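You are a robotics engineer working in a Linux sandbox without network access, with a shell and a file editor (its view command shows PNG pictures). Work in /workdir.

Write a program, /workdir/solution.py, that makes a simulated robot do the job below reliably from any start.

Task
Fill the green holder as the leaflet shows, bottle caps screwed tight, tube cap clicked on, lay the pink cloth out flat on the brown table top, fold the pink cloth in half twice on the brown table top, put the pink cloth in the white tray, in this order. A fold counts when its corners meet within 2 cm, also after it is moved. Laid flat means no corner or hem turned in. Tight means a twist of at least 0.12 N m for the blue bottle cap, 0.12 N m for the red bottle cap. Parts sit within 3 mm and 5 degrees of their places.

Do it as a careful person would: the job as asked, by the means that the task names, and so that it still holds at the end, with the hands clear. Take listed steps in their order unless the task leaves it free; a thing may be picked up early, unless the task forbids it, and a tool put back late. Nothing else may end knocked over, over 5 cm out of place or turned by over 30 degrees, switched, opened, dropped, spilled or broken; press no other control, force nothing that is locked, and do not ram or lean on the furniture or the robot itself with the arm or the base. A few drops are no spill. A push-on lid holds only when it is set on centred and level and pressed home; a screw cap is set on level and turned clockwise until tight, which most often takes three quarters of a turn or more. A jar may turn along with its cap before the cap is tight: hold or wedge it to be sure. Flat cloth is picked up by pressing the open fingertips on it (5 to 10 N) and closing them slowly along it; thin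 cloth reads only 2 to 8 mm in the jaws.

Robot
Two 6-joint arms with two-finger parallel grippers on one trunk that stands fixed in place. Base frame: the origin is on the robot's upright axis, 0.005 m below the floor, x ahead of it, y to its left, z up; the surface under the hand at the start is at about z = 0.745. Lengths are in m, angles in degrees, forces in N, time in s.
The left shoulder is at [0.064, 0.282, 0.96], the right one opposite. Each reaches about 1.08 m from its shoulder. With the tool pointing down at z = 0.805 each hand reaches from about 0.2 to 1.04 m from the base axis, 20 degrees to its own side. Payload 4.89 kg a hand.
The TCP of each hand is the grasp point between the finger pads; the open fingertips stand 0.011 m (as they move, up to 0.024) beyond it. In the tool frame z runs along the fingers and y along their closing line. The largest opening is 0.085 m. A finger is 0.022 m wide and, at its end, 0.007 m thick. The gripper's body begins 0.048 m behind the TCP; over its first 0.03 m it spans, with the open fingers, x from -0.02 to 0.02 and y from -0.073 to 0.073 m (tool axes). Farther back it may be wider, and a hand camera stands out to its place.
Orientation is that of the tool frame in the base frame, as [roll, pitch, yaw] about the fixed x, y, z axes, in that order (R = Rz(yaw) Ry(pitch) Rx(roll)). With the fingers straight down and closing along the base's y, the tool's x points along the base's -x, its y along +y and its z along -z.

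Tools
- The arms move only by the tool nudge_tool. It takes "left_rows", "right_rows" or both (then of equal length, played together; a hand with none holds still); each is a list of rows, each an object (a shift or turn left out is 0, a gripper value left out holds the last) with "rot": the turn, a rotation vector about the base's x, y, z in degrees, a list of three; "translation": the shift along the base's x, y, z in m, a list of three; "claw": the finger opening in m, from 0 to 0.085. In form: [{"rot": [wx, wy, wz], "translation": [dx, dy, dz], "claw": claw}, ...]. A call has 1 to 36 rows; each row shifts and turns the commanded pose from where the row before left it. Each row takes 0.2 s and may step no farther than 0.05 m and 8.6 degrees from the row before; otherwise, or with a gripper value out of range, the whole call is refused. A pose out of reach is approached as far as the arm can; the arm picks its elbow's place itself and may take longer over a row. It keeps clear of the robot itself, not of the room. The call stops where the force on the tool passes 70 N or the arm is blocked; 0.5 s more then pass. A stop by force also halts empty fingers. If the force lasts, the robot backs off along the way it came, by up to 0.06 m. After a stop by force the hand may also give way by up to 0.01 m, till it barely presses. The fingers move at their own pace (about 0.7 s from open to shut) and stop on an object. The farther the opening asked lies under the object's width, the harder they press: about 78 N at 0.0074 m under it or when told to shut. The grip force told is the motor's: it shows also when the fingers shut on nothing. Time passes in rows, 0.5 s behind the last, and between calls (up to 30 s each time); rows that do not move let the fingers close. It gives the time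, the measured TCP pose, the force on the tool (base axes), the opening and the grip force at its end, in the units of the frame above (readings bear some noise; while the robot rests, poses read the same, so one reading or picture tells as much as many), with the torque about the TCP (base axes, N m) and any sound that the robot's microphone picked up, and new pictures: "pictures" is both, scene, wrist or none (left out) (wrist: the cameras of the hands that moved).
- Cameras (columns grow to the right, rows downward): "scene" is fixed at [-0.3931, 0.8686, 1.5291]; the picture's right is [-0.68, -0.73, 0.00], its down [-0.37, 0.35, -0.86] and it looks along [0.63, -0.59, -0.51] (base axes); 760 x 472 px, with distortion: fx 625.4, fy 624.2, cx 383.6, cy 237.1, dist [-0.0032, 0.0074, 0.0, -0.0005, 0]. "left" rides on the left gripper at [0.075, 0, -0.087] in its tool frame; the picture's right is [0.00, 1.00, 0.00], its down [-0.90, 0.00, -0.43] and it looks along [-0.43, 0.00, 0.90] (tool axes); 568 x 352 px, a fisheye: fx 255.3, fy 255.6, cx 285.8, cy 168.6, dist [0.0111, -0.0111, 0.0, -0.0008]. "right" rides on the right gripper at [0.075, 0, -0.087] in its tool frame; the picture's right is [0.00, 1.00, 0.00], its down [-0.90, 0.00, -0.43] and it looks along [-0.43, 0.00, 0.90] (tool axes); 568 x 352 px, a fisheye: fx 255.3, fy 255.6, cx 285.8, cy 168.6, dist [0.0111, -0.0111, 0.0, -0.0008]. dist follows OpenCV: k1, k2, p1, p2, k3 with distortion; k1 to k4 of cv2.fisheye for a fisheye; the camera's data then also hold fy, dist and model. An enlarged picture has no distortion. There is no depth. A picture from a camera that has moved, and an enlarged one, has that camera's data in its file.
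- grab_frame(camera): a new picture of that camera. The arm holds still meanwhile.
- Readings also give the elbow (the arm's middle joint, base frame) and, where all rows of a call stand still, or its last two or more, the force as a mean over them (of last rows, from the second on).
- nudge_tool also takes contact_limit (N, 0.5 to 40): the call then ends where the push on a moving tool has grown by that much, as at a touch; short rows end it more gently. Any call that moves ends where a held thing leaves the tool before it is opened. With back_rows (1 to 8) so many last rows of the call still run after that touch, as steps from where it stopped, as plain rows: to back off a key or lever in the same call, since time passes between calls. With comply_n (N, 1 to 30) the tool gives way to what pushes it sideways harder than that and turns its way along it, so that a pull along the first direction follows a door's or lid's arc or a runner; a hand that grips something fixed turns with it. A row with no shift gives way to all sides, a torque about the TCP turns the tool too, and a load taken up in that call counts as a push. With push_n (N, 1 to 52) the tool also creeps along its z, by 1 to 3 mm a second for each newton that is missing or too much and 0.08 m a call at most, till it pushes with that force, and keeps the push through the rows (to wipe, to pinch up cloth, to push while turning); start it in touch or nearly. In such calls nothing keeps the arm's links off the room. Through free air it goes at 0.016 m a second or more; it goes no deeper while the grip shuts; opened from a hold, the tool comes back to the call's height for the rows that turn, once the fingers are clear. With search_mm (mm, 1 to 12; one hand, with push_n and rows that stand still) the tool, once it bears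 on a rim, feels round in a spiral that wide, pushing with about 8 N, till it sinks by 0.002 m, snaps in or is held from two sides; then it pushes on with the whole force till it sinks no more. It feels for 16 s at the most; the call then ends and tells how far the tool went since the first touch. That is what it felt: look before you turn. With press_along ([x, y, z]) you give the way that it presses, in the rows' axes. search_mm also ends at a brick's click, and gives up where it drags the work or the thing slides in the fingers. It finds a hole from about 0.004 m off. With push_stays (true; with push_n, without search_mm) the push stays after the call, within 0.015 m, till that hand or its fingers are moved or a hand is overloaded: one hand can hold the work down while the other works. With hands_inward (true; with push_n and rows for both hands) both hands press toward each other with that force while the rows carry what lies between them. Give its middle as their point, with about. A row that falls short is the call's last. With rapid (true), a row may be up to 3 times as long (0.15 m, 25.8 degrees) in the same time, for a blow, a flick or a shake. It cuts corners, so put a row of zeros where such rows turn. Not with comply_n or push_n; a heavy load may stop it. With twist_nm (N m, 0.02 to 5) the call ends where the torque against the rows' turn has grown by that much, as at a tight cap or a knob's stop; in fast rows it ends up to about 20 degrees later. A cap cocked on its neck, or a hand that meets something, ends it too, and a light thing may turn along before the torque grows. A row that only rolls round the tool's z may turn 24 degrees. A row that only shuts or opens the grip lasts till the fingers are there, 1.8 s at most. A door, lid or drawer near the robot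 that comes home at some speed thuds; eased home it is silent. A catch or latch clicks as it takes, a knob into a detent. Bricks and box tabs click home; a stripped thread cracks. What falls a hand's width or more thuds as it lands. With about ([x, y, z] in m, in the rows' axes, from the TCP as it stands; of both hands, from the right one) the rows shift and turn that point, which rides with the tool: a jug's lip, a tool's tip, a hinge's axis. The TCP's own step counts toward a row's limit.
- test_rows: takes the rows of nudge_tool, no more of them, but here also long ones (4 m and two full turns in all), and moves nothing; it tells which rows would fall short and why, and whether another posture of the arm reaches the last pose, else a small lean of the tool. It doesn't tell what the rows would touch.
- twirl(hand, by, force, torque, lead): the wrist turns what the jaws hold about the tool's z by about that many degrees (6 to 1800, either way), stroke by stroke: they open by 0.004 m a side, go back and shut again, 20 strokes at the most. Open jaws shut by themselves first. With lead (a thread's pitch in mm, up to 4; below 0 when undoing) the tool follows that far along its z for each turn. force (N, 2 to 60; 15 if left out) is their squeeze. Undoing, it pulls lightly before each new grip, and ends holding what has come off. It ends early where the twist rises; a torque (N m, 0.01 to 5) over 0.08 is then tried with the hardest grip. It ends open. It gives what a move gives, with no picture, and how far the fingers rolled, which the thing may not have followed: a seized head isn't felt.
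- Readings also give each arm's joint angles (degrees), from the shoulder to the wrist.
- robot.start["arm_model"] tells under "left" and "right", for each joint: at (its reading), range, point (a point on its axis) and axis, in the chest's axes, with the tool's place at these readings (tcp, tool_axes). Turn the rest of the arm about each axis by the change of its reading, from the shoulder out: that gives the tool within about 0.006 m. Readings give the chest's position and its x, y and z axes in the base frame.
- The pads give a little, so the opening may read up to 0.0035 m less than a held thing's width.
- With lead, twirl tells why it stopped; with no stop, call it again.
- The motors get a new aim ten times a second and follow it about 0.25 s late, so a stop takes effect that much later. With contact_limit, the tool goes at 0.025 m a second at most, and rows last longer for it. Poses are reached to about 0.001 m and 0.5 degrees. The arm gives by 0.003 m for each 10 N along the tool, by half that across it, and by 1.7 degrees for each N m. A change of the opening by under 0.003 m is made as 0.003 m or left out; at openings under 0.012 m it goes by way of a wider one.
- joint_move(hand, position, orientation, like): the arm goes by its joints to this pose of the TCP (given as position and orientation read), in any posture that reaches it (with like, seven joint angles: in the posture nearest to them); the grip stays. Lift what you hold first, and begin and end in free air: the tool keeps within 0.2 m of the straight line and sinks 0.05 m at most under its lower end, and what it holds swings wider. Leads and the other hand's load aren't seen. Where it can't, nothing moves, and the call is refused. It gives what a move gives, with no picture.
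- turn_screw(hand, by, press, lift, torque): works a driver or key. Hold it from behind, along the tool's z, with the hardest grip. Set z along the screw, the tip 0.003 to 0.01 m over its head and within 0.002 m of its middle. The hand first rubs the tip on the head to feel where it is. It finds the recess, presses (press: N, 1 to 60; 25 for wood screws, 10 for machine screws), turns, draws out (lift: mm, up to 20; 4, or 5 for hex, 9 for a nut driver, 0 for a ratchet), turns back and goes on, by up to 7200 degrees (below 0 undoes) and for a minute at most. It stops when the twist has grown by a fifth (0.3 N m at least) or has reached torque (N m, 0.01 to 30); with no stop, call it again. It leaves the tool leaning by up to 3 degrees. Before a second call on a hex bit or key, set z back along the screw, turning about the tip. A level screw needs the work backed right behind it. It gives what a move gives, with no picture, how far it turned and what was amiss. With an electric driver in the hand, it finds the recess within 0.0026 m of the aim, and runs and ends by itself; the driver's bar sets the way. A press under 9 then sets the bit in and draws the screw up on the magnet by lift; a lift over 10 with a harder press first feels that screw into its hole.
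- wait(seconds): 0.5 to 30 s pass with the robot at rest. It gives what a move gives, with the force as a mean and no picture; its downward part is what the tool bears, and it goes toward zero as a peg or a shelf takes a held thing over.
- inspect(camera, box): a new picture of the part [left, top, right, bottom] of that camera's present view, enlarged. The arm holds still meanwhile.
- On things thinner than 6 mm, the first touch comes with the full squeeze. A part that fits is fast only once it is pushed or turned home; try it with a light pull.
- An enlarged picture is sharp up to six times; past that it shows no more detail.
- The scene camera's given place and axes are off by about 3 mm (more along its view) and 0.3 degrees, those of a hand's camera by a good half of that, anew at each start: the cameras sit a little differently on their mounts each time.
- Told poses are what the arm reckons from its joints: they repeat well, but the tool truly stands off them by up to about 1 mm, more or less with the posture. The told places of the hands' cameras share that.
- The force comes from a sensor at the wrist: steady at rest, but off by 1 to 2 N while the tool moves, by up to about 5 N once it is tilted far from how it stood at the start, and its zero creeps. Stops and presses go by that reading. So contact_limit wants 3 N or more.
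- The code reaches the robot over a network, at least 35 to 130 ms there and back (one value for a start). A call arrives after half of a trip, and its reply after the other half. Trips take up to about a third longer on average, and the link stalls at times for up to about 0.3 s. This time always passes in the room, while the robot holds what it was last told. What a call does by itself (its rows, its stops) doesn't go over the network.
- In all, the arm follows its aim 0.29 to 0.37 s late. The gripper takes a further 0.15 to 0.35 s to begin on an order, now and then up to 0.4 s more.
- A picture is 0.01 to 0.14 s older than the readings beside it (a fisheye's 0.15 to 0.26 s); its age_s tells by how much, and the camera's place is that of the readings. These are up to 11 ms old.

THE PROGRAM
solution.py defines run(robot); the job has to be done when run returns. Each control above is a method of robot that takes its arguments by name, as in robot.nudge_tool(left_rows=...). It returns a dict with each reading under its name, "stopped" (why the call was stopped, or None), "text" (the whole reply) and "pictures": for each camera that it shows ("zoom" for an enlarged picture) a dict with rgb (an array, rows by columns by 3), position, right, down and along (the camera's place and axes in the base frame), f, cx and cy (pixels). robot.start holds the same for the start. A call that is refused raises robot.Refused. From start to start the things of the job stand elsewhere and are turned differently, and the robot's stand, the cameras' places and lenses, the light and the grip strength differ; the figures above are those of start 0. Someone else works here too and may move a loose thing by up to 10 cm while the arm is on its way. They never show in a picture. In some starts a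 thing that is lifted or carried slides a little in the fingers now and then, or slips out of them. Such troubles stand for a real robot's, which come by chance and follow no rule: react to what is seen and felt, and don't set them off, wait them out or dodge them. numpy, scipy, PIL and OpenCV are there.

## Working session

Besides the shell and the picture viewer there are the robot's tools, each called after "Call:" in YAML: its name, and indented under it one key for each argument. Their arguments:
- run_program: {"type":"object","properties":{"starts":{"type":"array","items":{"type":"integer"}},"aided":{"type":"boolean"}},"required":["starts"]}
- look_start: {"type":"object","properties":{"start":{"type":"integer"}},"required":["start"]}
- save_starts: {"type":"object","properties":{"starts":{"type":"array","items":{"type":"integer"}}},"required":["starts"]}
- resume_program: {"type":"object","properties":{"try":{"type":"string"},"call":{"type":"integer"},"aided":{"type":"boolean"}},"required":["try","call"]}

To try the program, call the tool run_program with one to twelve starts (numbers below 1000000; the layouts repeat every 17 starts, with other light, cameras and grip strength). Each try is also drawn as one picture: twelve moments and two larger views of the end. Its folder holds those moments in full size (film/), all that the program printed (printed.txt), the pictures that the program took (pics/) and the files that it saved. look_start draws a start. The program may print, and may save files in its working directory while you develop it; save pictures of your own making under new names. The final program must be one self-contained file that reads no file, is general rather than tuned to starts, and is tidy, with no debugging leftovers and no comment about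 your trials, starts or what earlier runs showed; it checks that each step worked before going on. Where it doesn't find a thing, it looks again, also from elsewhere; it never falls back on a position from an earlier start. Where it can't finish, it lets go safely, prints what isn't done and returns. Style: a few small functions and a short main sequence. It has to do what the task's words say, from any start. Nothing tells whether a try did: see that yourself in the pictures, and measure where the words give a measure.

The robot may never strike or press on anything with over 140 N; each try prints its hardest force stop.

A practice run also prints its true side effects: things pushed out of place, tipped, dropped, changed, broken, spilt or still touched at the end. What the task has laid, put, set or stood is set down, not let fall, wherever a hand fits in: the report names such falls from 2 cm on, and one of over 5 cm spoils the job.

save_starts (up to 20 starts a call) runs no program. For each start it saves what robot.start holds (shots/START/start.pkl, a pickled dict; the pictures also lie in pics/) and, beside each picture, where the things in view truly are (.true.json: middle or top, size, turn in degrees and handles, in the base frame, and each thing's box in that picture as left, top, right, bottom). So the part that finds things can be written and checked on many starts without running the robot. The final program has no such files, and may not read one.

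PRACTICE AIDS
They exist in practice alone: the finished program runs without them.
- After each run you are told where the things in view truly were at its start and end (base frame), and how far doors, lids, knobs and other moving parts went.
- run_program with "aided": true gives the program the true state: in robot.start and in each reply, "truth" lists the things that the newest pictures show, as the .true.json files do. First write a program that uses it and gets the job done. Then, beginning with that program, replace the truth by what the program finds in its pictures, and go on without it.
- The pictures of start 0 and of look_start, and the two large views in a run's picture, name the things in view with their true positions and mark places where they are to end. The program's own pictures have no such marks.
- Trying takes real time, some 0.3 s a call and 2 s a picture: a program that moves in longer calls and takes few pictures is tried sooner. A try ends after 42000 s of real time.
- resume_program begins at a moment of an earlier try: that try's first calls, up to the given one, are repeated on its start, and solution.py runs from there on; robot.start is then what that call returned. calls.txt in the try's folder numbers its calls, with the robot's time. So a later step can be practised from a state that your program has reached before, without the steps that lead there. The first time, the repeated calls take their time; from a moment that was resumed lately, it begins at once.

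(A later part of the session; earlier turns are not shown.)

View /workdir/v/sc0.png

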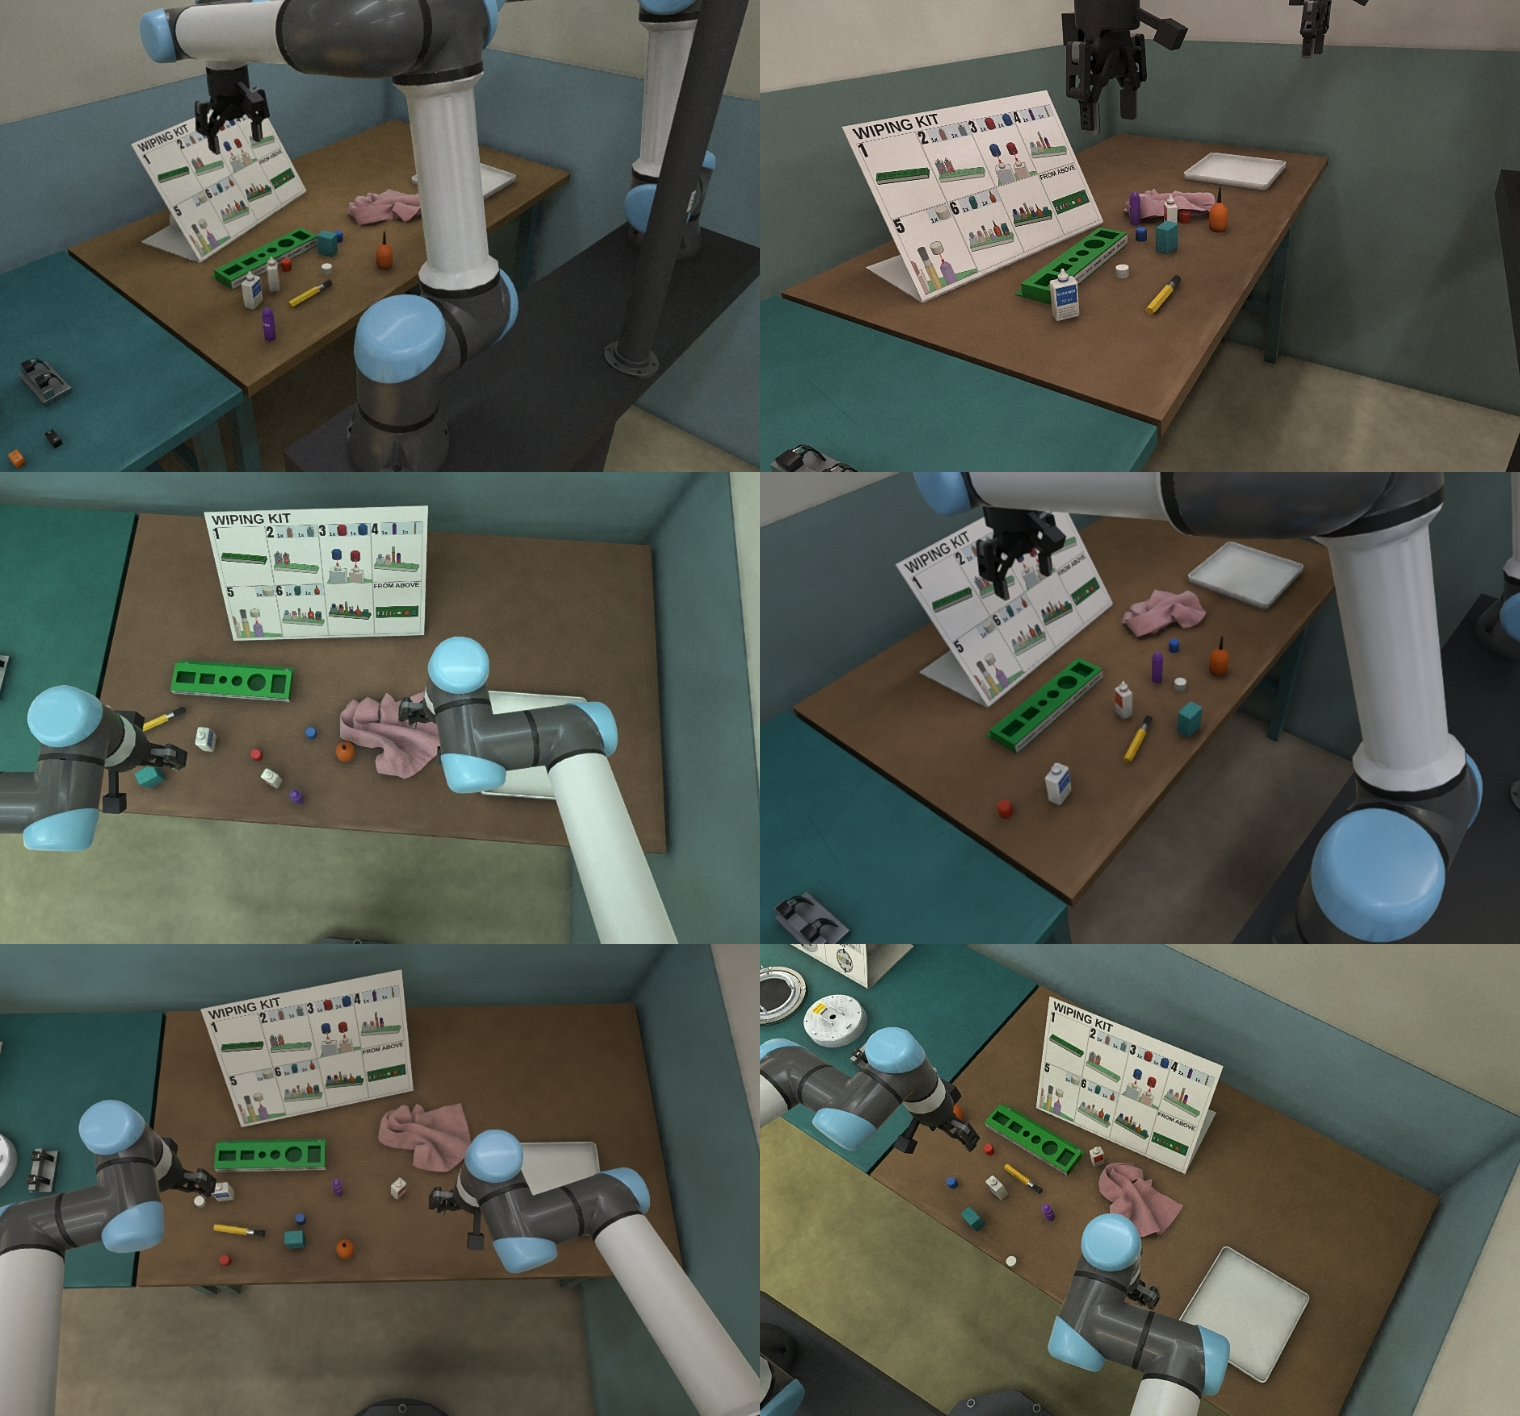

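View /workdir/v/sc1.png

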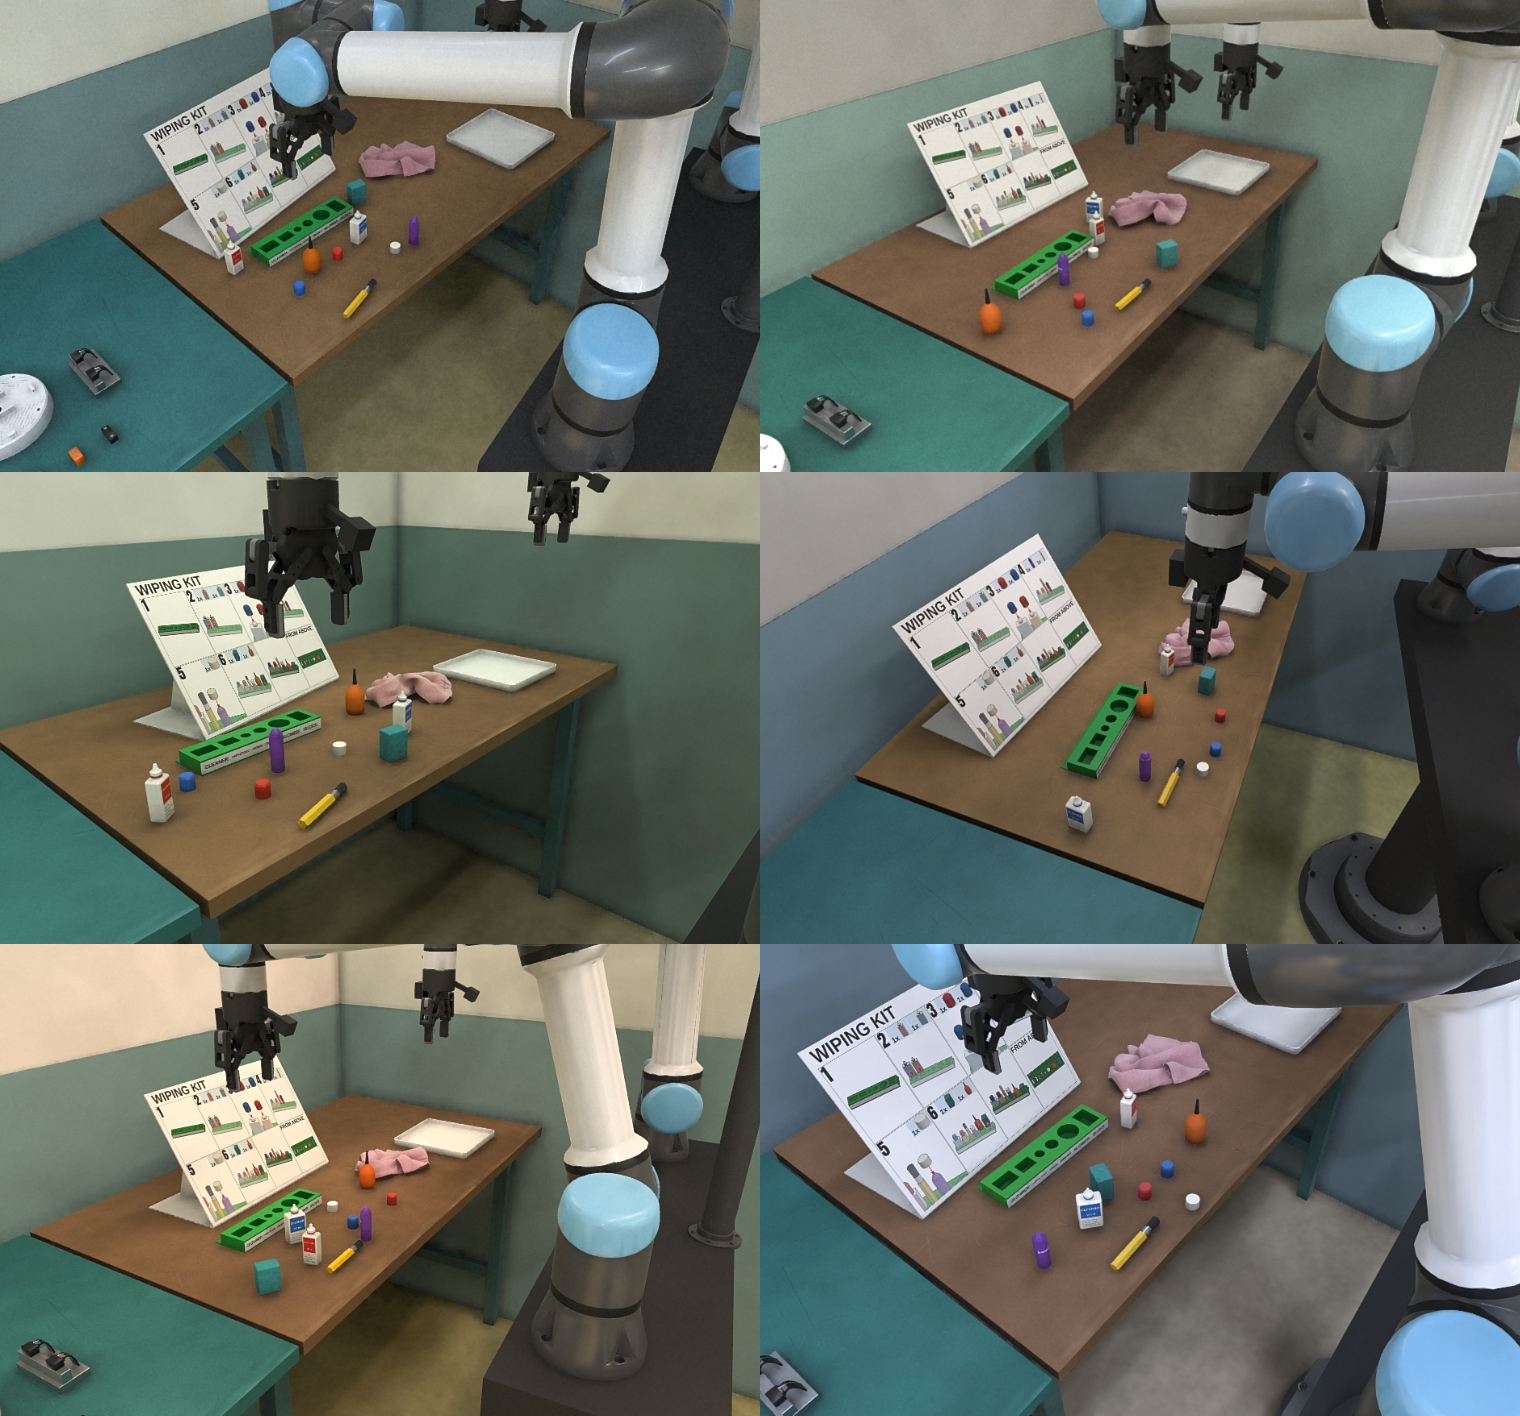

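View /workdir/v/sc2.png

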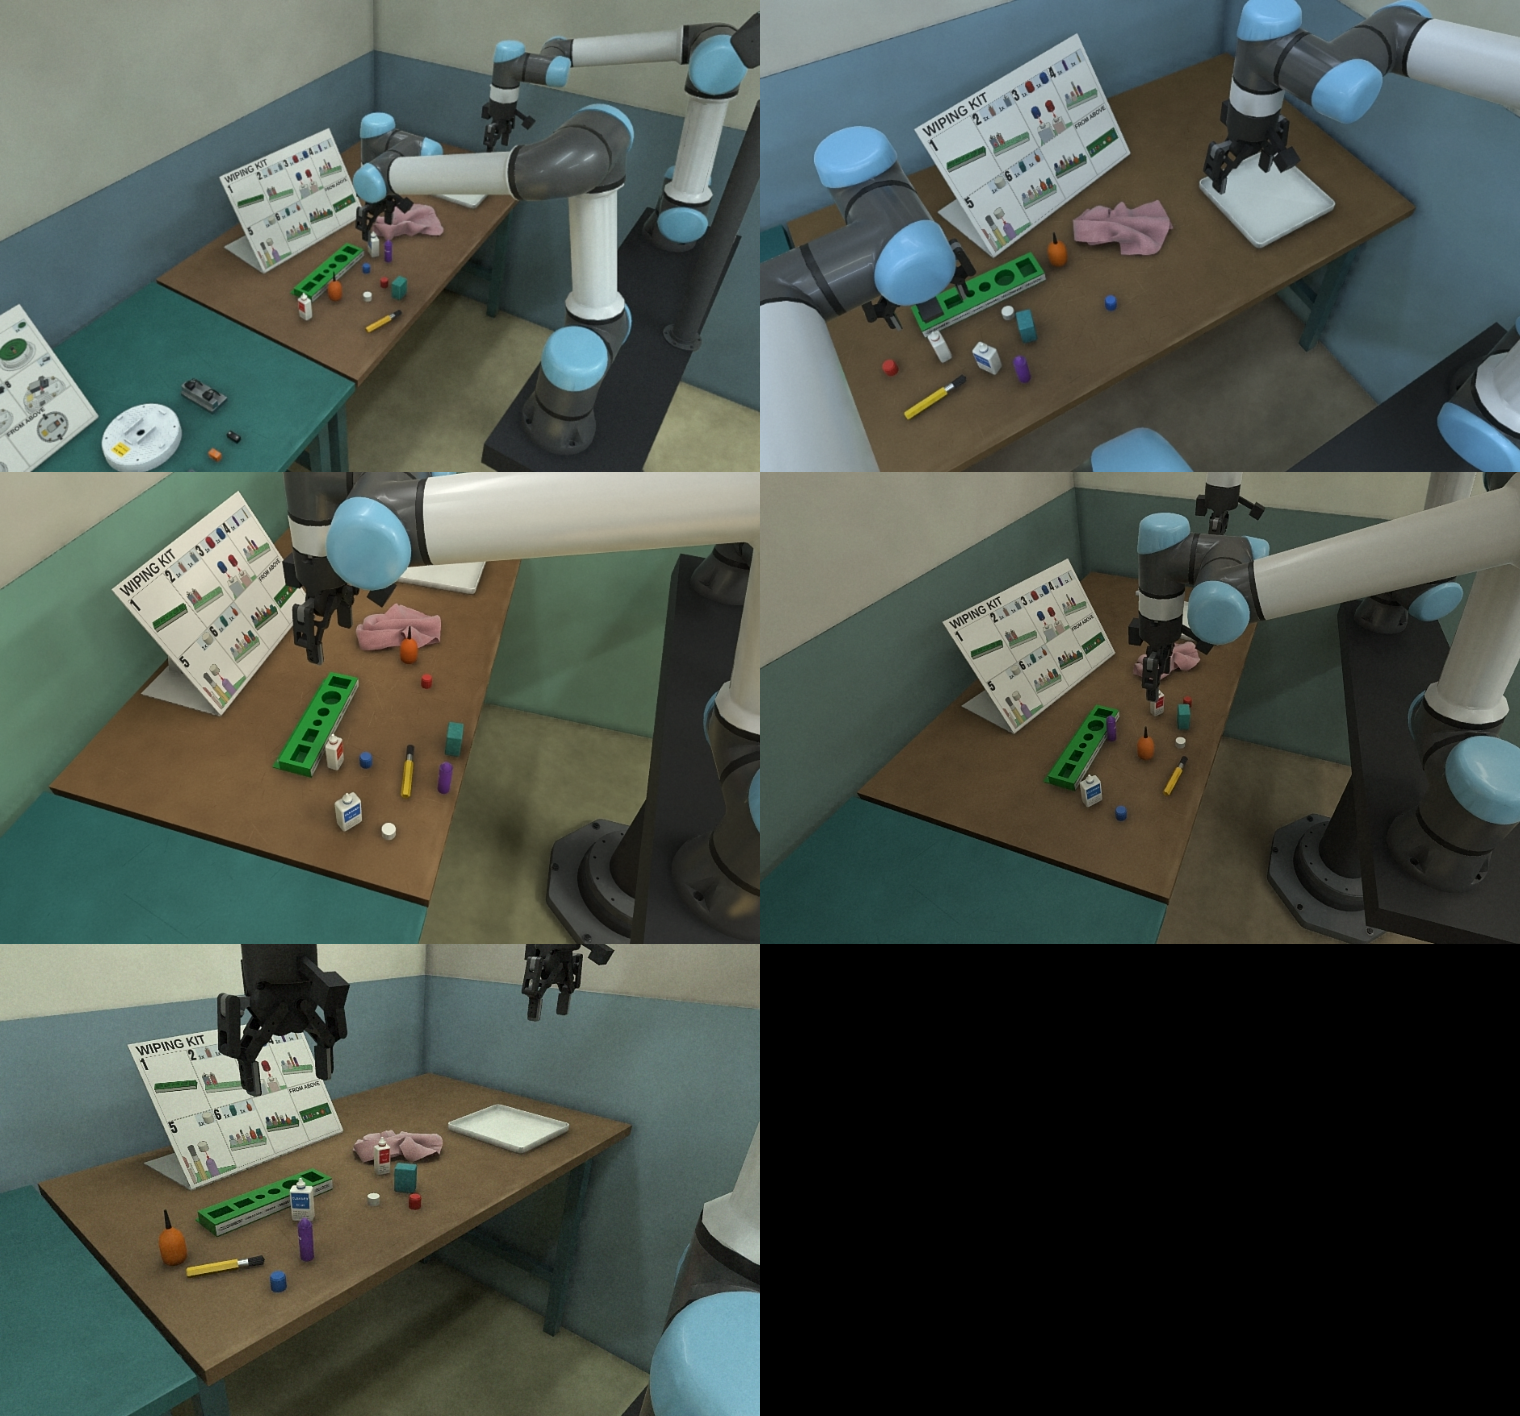

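```bash
cd /workdir; cat > solution.py <<'EOF'
import numpy as np, pickle
from scipy.spatial.transform import Rotation as Rot
def pose(r,h): return np.array(r[h+'_position']), Rot.from_euler('xyz',r[h+'_orientation'],degrees=True)
def go(robot,r,h,p,R=None,claw=None,**kw):
    p0,R0=pose(r,h)
    d=np.array(p)-p0
    w=np.zeros(3) if R is None else (R*R0.inv()).as_rotvec(degrees=True)
    n=int(max(1,np.ceil(np.linalg.norm(d)/0.04),np.ceil(np.linalg.norm(w)/8)))
    rows=[dict(translation=list(d/n),rot=list(w/n)) for i in range(n)]
    if claw is not None: rows[0]['claw']=claw
    return robot.nudge_tool(**{h+'_rows':rows},**kw)
def run(robot):
    r=robot.start
    print(r.keys())
    print(r.get('truth'))
    z=robot.inspect(camera='scene',box=[200,25,435,175]); print(z['text']); print({k:v for k,v in z['pictures']['zoom'].items() if k!='rgb'}, z['pictures']['zoom']['rgb'].shape)
    for b in ([205,50,325,110],[315,50,435,110],[215,105,330,172],[320,105,435,172],[165,180,300,240]):
        z=robot.inspect(camera='scene',box=b)
    r=go(robot,r,'left',[0.70,0.12,0.98],Rot.from_euler('y',-35,degrees=True)*Rot.from_euler('xyz',[180,0,180],degrees=True),pictures='wrist')
    print(r['text'])
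    z=robot.inspect(camera='left',box=[140,40,430,220]); print(z['text']); print({k:v for k,v in z['pictures']['zoom'].items() if k!='rgb'}, z['pictures']['zoom']['rgb'].shape)
    r=go(robot,r,'left',[0.76,0.26,0.93],Rot.from_euler('xyz',[180,0,180],degrees=True),pictures='wrist')
    print(r['truth'])
    z=robot.inspect(camera='left',box=[100,0,470,230])
    r=go(robot,r,'left',[0.68,0.26,0.93],Rot.from_euler('y',20,degrees=True)*Rot.from_euler('xyz',[180,0,180],degrees=True),pictures='wrist')
    z=robot.inspect(camera='left',box=[100,0,470,230])
EOF
```

```text
(no output)
```

Call:
run_program:
  starts: [2]
  aided: true

```text
start 2: the program ran to its end; ended at 6 s after 12 calls; force stops 0; side effects: none; picture: runs/002_start2/film.png
truly, at the start (base frame, m): cleaner dropper bottle middle [0.646, 0.298, 0.785], turned -1.0 degrees; anti-static dropper bottle middle [0.573, 0.154, 0.785], turned 64.0 degrees; yellow dusting brush middle [0.688, 0.41, 0.752], turned 119.0 degrees; purple swab tube middle [0.538, 0.099, 0.781], turned 175.0 degrees; orange dust blower middle [0.638, 0.01, 0.791], turned -38.0 degrees; teal polishing block middle [0.564, 0.403, 0.771], turned -147.0 degrees; blue bottle cap middle [0.677, 0.086, 0.756], turned 100.0 degrees; red bottle cap middle [0.624, 0.195, 0.756], turned -74.0 degrees; white tube cap middle [0.635, 0.504, 0.753], turned 64.0 degrees; pink cloth middle [0.694, -0.066, 0.762], its own corners [[0.692, 0.002, 0.746], [0.77, -0.064, 0.747], [0.789, -0.159, 0.746], [0.614, -0.071, 0.746]], 33% lying open; brown table top top [0.833, -0.053, 0.745], turned -91.0 degrees; tray top [0.676, -0.379, 0.749], turned -91.0 degrees; white tray middle [0.676, -0.379, 0.755], turned -91.0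 degrees; wiping kit leaflet middle [0.993, 0.075, 0.877], turned -85.0 degrees
truly, at the end (base frame, m): cleaner dropper bottle middle [0.646, 0.298, 0.785], turned -1.0 degrees; anti-static dropper bottle middle [0.573, 0.154, 0.785], turned 64.0 degrees; yellow dusting brush middle [0.688, 0.41, 0.752], turned 119.0 degrees; purple swab tube middle [0.538, 0.099, 0.781], turned 175.0 degrees; orange dust blower middle [0.638, 0.01, 0.791], turned -38.0 degrees; teal polishing block middle [0.564, 0.403, 0.771], turned -147.0 degrees; blue bottle cap middle [0.677, 0.086, 0.756], turned 100.0 degrees; red bottle cap middle [0.624, 0.195, 0.756], turned -74.0 degrees; white tube cap middle [0.635, 0.504, 0.753], turned 64.0 degrees; pink cloth middle [0.694, -0.066, 0.762], its own corners [[0.692, 0.002, 0.746], [0.77, -0.064, 0.747], [0.789, -0.159, 0.746], [0.614, -0.071, 0.746]], 33% lying open; brown table top top [0.833, -0.053, 0.745], turned -91.0 degrees; tray top [0.676, -0.379, 0.749], turned -91.0 degrees; white tray middle [0.676, -0.379, 0.755], turned -91.0 degrees; wiping kit leaflet middle [0.993, 0.075, 0.877], turned -85.0 degrees
 -0.0001], [0.0001, 1.0, 0.0001], [0.0001, -0.0001, 1.0]]
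1.57 times; it has an f, cx and cy of its own
{'position': array([0.5894, 0.1182, 1.0083]), 'right': array([-0.0053,  1.    ,  0.0028]), 'down': array([4.946e-01, 2.000e-04, 8.691e-01]), 'along': array([ 0.8691,  0.0059, -0.4946]), 'f': 401.9, 'cx': 285.9, 'cy': 363.8, 'age_s': 0.172} (568, 568, 3)
[{'name': 'cleaner dropper bottle', 'centre': [0.646, 0.298, 0.785], 'size': [0.038, 0.024, 0.081], 'yaw': -1.0, 'tilt': 0, 'foot_top_z': [0.745, 0.826]}, {'name': 'anti-static dropper bottle', 'centre': [0.573, 0.154, 0.785], 'size': [0.03, 0.022, 0.081], 'yaw': 64.0, 'tilt': 0, 'foot_top_z': [0.745, 0.826]}, {'name': 'yellow dusting brush', 'centre': [0.688, 0.41, 0.752], 'size': [0.014, 0.016, 0.115], 'yaw': 119.0, 'tilt': 90, 'foot_top_z': [0.745, 0.759]}, {'name': 'purple swab tube', 'centre': [0.538, 0.099, 0.781], 'size': [0.022, 0.022, 0.072], 'yaw': 175.0, 'tilt': 0, 'foot_top_z': [0.745, 0.817]}, {'name': 'orange dust blower', 'centre': [0.638, 0.01, 0.791], 'size': [0.038, 0.038, 0.092], 'yaw': -38.0, 'tilt': 0, 'foot_top_z': [0.745, 0.837]}, {'name': 'teal polishing block', 'centre': [0.564, 0.403, 0.771], 'size': [0.028, 0.04, 0.052], 'yaw': -147.0, 'tilt': 0, 'foot_top_z': [0.745, 0.797]}, {'name': 'blue bottle cap', 'centre': [0.677, 0.086, 0.756], 'size': [0.023, 0.023, 0.023], 'yaw': 100.0, 'tilt': 0, 'foot_top_z': [0.745, 0.768]}, {'name': 'red bottle cap', 'centre': [0.624, 0.195, 0.756], 'size': [0.023, 0.023, 0.023], 'yaw': -74.0, 'tilt': 0, 'foot_top_z': [0.745, 0.768]}, {'name': 'white tube cap', 'centre': [0.635, 0.504, 0.753], 'size': [0.023, 0.023, 0.016], 'yaw': 64.0, 'tilt': 0, 'foot_top_z': [0.745, 0.761]}, {'name': 'pink cloth', 'centre': [0.694, -0.066, 0.762], 'corners': [[0.602, -0.059, 0.76], [0.654, -0.184, 0.763], [0.789, -0.159, 0.746], [0.747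, 0.014, 0.746]], 'top_z': 0.794, 'own_corners': [[0.692, 0.002, 0.746], [0.77, -0.064, 0.747], [0.789, -0.159, 0.746], [0.614, -0.071, 0.746]], 'lies_open': 0.33}, {'name': 'brown table top', 'top': [0.833, -0.053, 0.745], 'size': [1.18, 0.68], 'yaw': -91.0}, {'name': 'tray', 'top': [0.676, -0.379, 0.749], 'size': [0.214, 0.214], 'yaw': -91.0}, {'name': 'wiping kit leaflet', 'centre': [0.993, 0.075, 0.877], 'size': [0.42, 0.193, 0.265], 'yaw': -85.0, 'tilt': 0, 'foot_top_z': [0.745, 1.01]}, {'name': 'white tray', 'centre': [0.676, -0.379, 0.755], 'size': [0.22, 0.22, 0.02], 'yaw': -91.0, 'tilt': 0, 'foot_top_z': [0.745, 0.765]}]
```

```bash
cd /workdir; ls runs/002_start2 runs/002_start2/*/; cat runs/002_start2/calls.txt; grep -v "^left_\|^right_\|^chest" runs/002_start2/printed.txt | cut -c1-400
```

```text
runs/002_start2:
calls.txt
film
film.png
pics
printed.txt
solution.py

runs/002_start2/film/:
00_0s.png
01_0s.png
02_0s.png
03_6s.png
04_6s.png
05_6s.png
06_6s.png
07_6s.png
08_6s.png
09_6s.png
10_6s.png
11_6s.png

runs/002_start2/pics/:
000_left.json
000_left.png
000_right.json
000_right.png
000_scene.json
000_scene.png
001_zoom.json
001_zoom.png
002_zoom.json
002_zoom.png
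003_zoom.json
003_zoom.png
004_zoom.json
004_zoom.png
005_zoom.json
005_zoom.png
006_zoom.json
006_zoom.png
007_left.json
007_left.png
008_zoom.json
008_zoom.png
009_left.json
009_left.png
010_zoom.json
010_zoom.png
011_left.json
011_left.png
013_zoom.json
013_zoom.png
1 0.1 s inspect
2 0.2 s inspect
3 0.3 s inspect
4 0.4 s inspect
5 0.5 s inspect
6 0.6 s inspect
7 2.8 s nudge_tool
8 2.9 s inspect
9 4.6 s nudge_tool
10 4.7 s inspect
11 6.1 s nudge_tool
12 6.2 s inspect
dict_keys(['stopped', 'text', 'time', 'left_position', 'left_orientation', 'left_wrist_force', 'left_wrist_torque', 'left_gripper_width', 'left_grip_force', 'left_joint angles', 'left_elbow', 'right_position', 'right_orientation', 'right_wrist_force', 'right_wrist_torque', 'right_gripper_width', 'right_grip_force', 'right_joint angles', 'right_elbow', 'chest position', 'chest axes', 'truth', 'pict
[{'name': 'cleaner dropper bottle', 'centre': [0.646, 0.298, 0.785], 'size': [0.038, 0.024, 0.081], 'yaw': -1.0, 'tilt': 0, 'foot_top_z': [0.745, 0.826]}, {'name': 'anti-static dropper bottle', 'centre': [0.573, 0.154, 0.785], 'size': [0.03, 0.022, 0.081], 'yaw': 64.0, 'tilt': 0, 'foot_top_z': [0.745, 0.826]}, {'name': 'yellow dusting brush', 'centre': [0.688, 0.41, 0.752], 'size': [0.014, 0.016, 
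3.14 times; it has an f, cx and cy of its own
{'position': array([ 0.361 , -0.0935,  2.0299]), 'right': array([ 0.0529, -0.9986,  0.    ]), 'down': array([-0.9581, -0.0508, -0.2819]), 'along': array([ 0.2815,  0.0149, -0.9594]), 'f': 1964.8, 'cx': 587.4, 'cy': 667.9, 'age_s': 0.1} (473, 760, 3)
time: 2.8
left joints allow a turn about the tool's z of: [190.0, -160.0]
1.57 times; it has an f, cx and cy of its own
{'position': array([0.5894, 0.1182, 1.0083]), 'right': array([-0.0053,  1.    ,  0.0028]), 'down': array([4.946e-01, 2.000e-04, 8.691e-01]), 'along': array([ 0.8691,  0.0059, -0.4946]), 'f': 401.9, 'cx': 285.9, 'cy': 363.8, 'age_s': 0.172} (568, 568, 3)
[{'name': 'cleaner dropper bottle', 'centre': [0.646, 0.298, 0.785], 'size': [0.038, 0.024, 0.081], 'yaw': -1.0, 'tilt': 0, 'foot_top_z': [0.745, 0.826]}, {'name': 'anti-static dropper bottle', 'centre': [0.573, 0.154, 0.785], 'size': [0.03, 0.022, 0.081], 'yaw': 64.0, 'tilt': 0, 'foot_top_z': [0.745, 0.826]}, {'name': 'yellow dusting brush', 'centre': [0.688, 0.41, 0.752], 'size': [0.014, 0.016, 
```

View /workdir/runs/002_start2/pics/001_zoom.png

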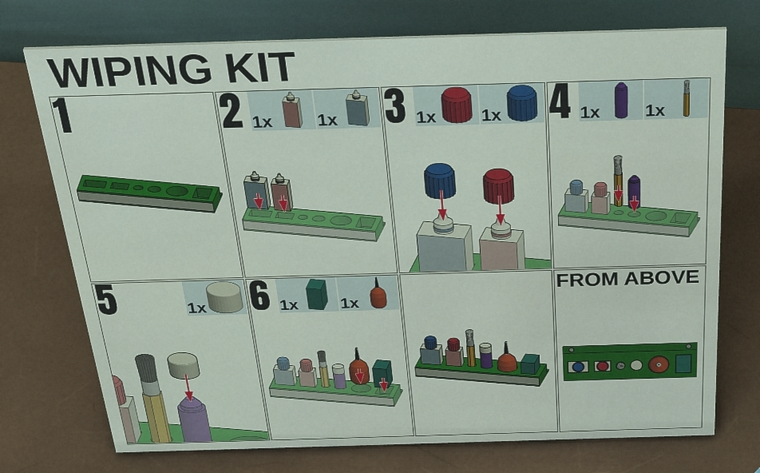

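View /workdir/runs/002_start2/pics/008_zoom.png

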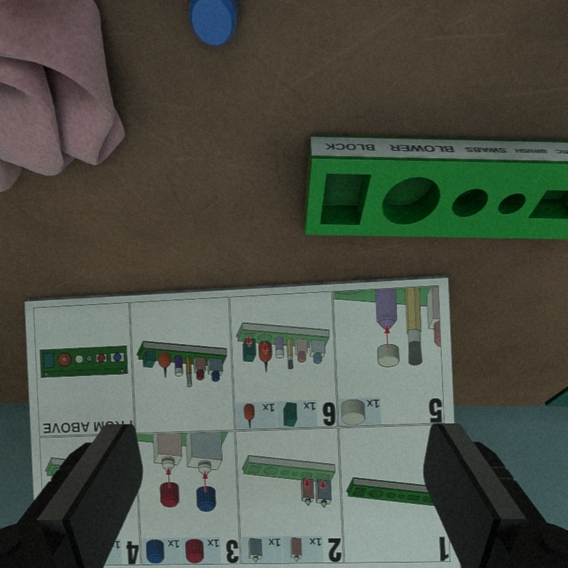

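View /workdir/runs/002_start2/pics/010_zoom.png

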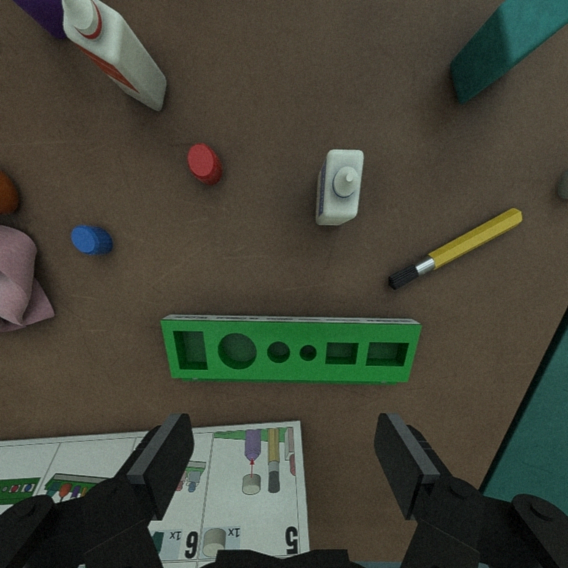

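View /workdir/runs/002_start2/film.png

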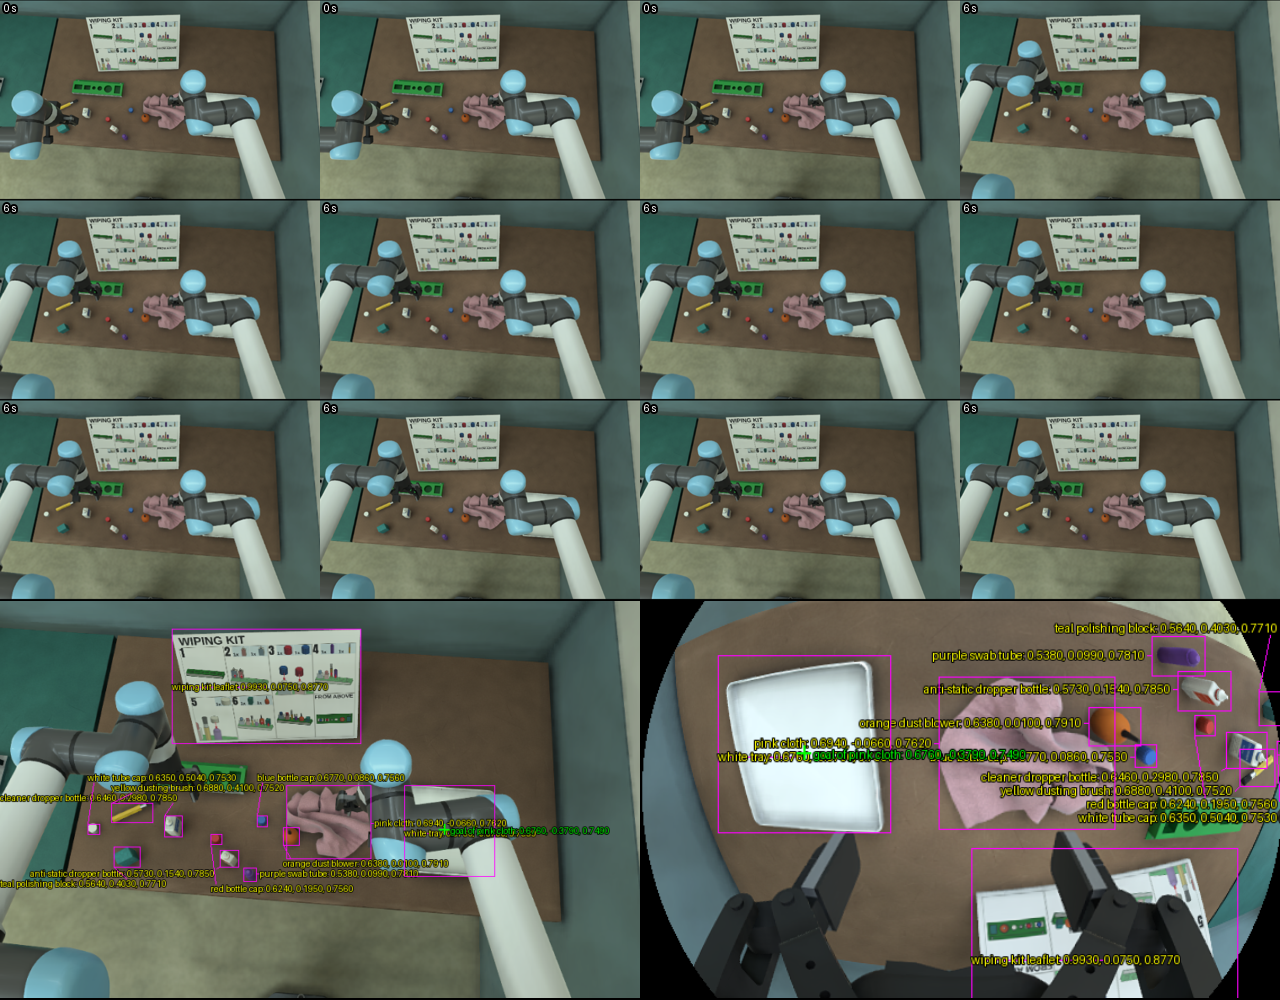

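```bash
cd /workdir; python3 -c "
from PIL import Image
im=Image.new('RGB',(760*2,473*3))
for i,s in enumerate([2,3,4,5,6]):
    im.paste(Image.open(f'runs/002_start2/pics/00{s}_zoom.png'),((i%2)*760,(i//2)*473))
im.paste(Image.open(f'runs/002_start2/pics/013_zoom.png'),(760,2*473))
im.save('v/a.png')
"
```

```text
(no output)
```

View /workdir/v/a.png

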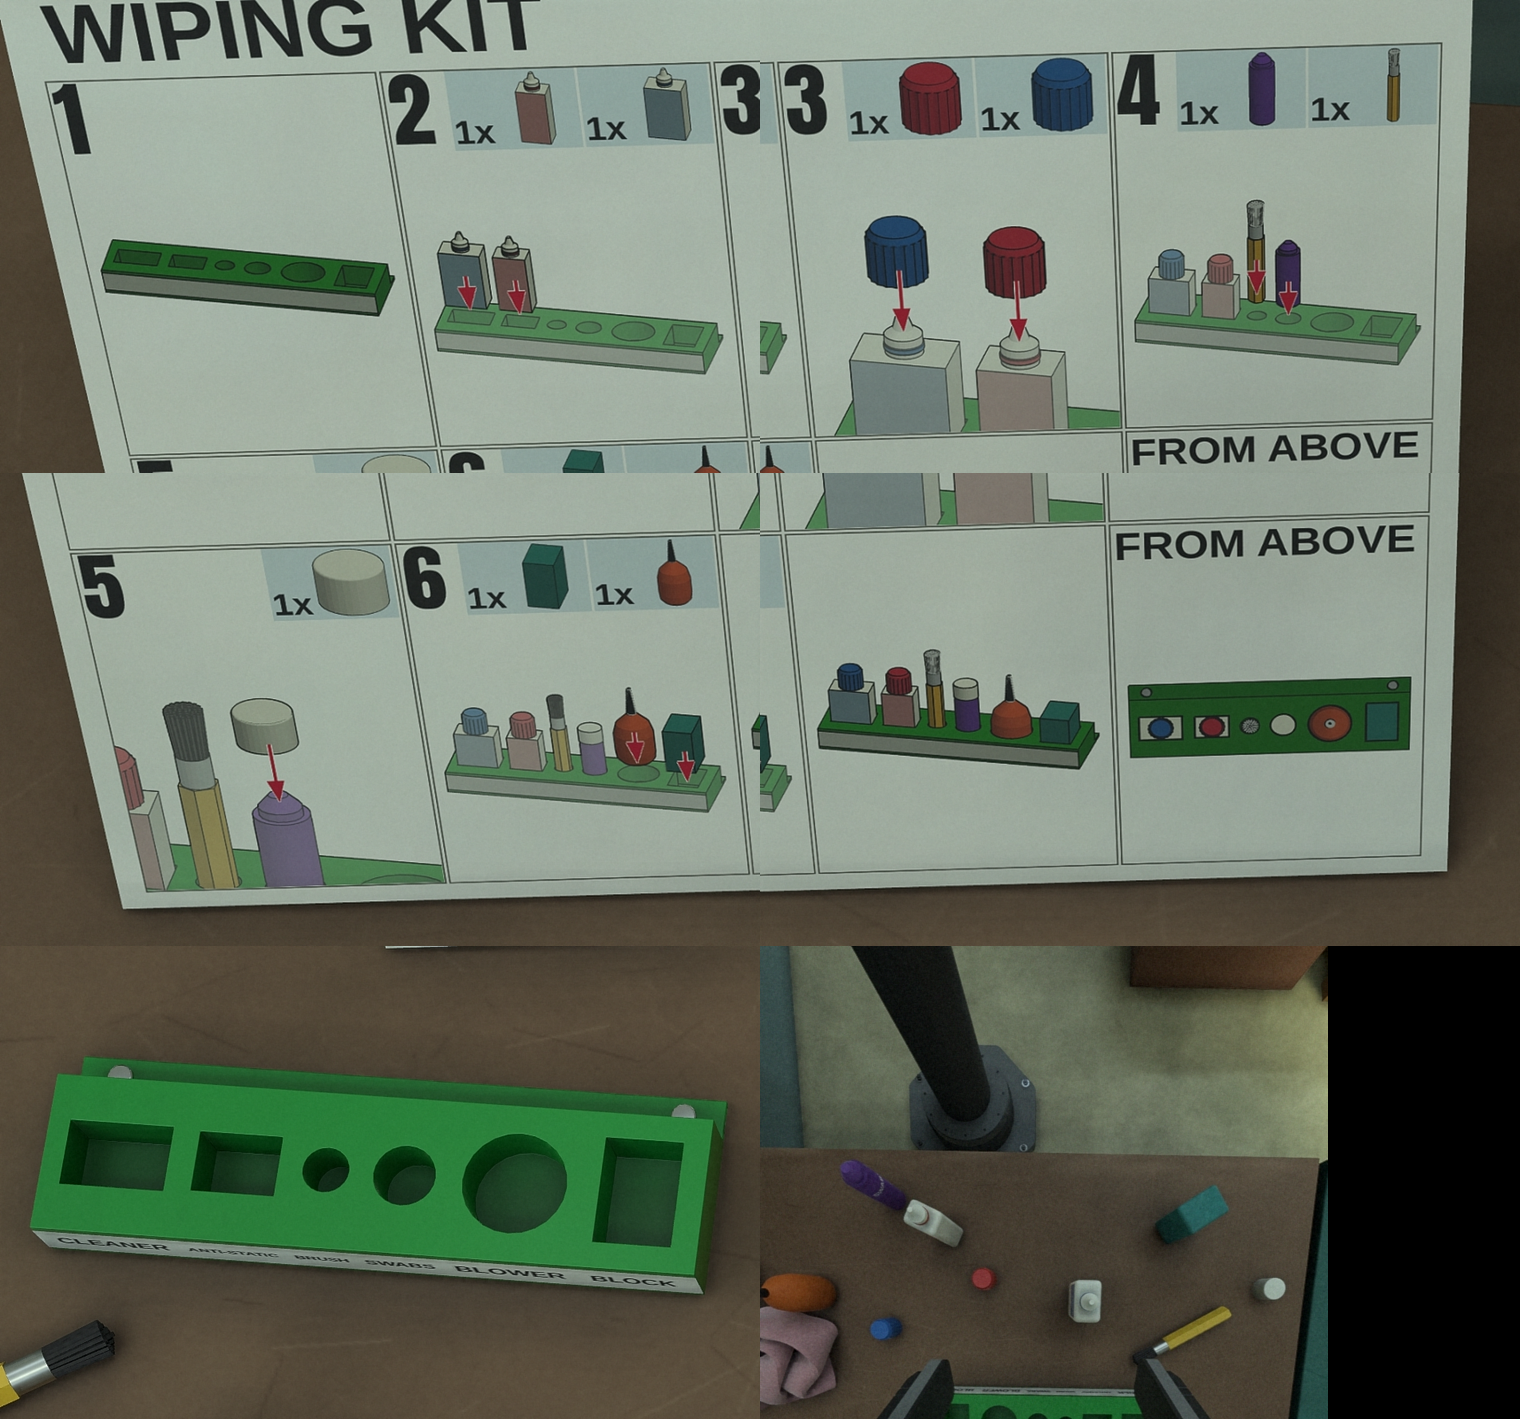

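Call:
save_starts:
  starts: [17,18,19,34,51,1000,5003,77777,123456,999999]

```text
shots/17: start.pkl, pics/000_scene.true.json, pics/000_right.true.json, pics/000_left.true.json
shots/18: start.pkl, pics/000_scene.true.json, pics/000_right.true.json, pics/000_left.true.json
shots/19: start.pkl, pics/000_scene.true.json, pics/000_right.true.json, pics/000_left.true.json
shots/34: start.pkl, pics/000_scene.true.json, pics/000_right.true.json, pics/000_left.true.json
shots/51: start.pkl, pics/000_scene.true.json, pics/000_right.true.json, pics/000_left.true.json
shots/1000: start.pkl, pics/000_scene.true.json, pics/000_right.true.json, pics/000_left.true.json
shots/5003: start.pkl, pics/000_scene.true.json, pics/000_right.true.json, pics/000_left.true.json
shots/77777: start.pkl, pics/000_scene.true.json, pics/000_right.true.json, pics/000_left.true.json
shots/123456: start.pkl, pics/000_scene.true.json, pics/000_right.true.json, pics/000_left.true.json
shots/999999: start.pkl, pics/000_scene.true.json, pics/000_right.true.json, pics/000_left.true.json
```

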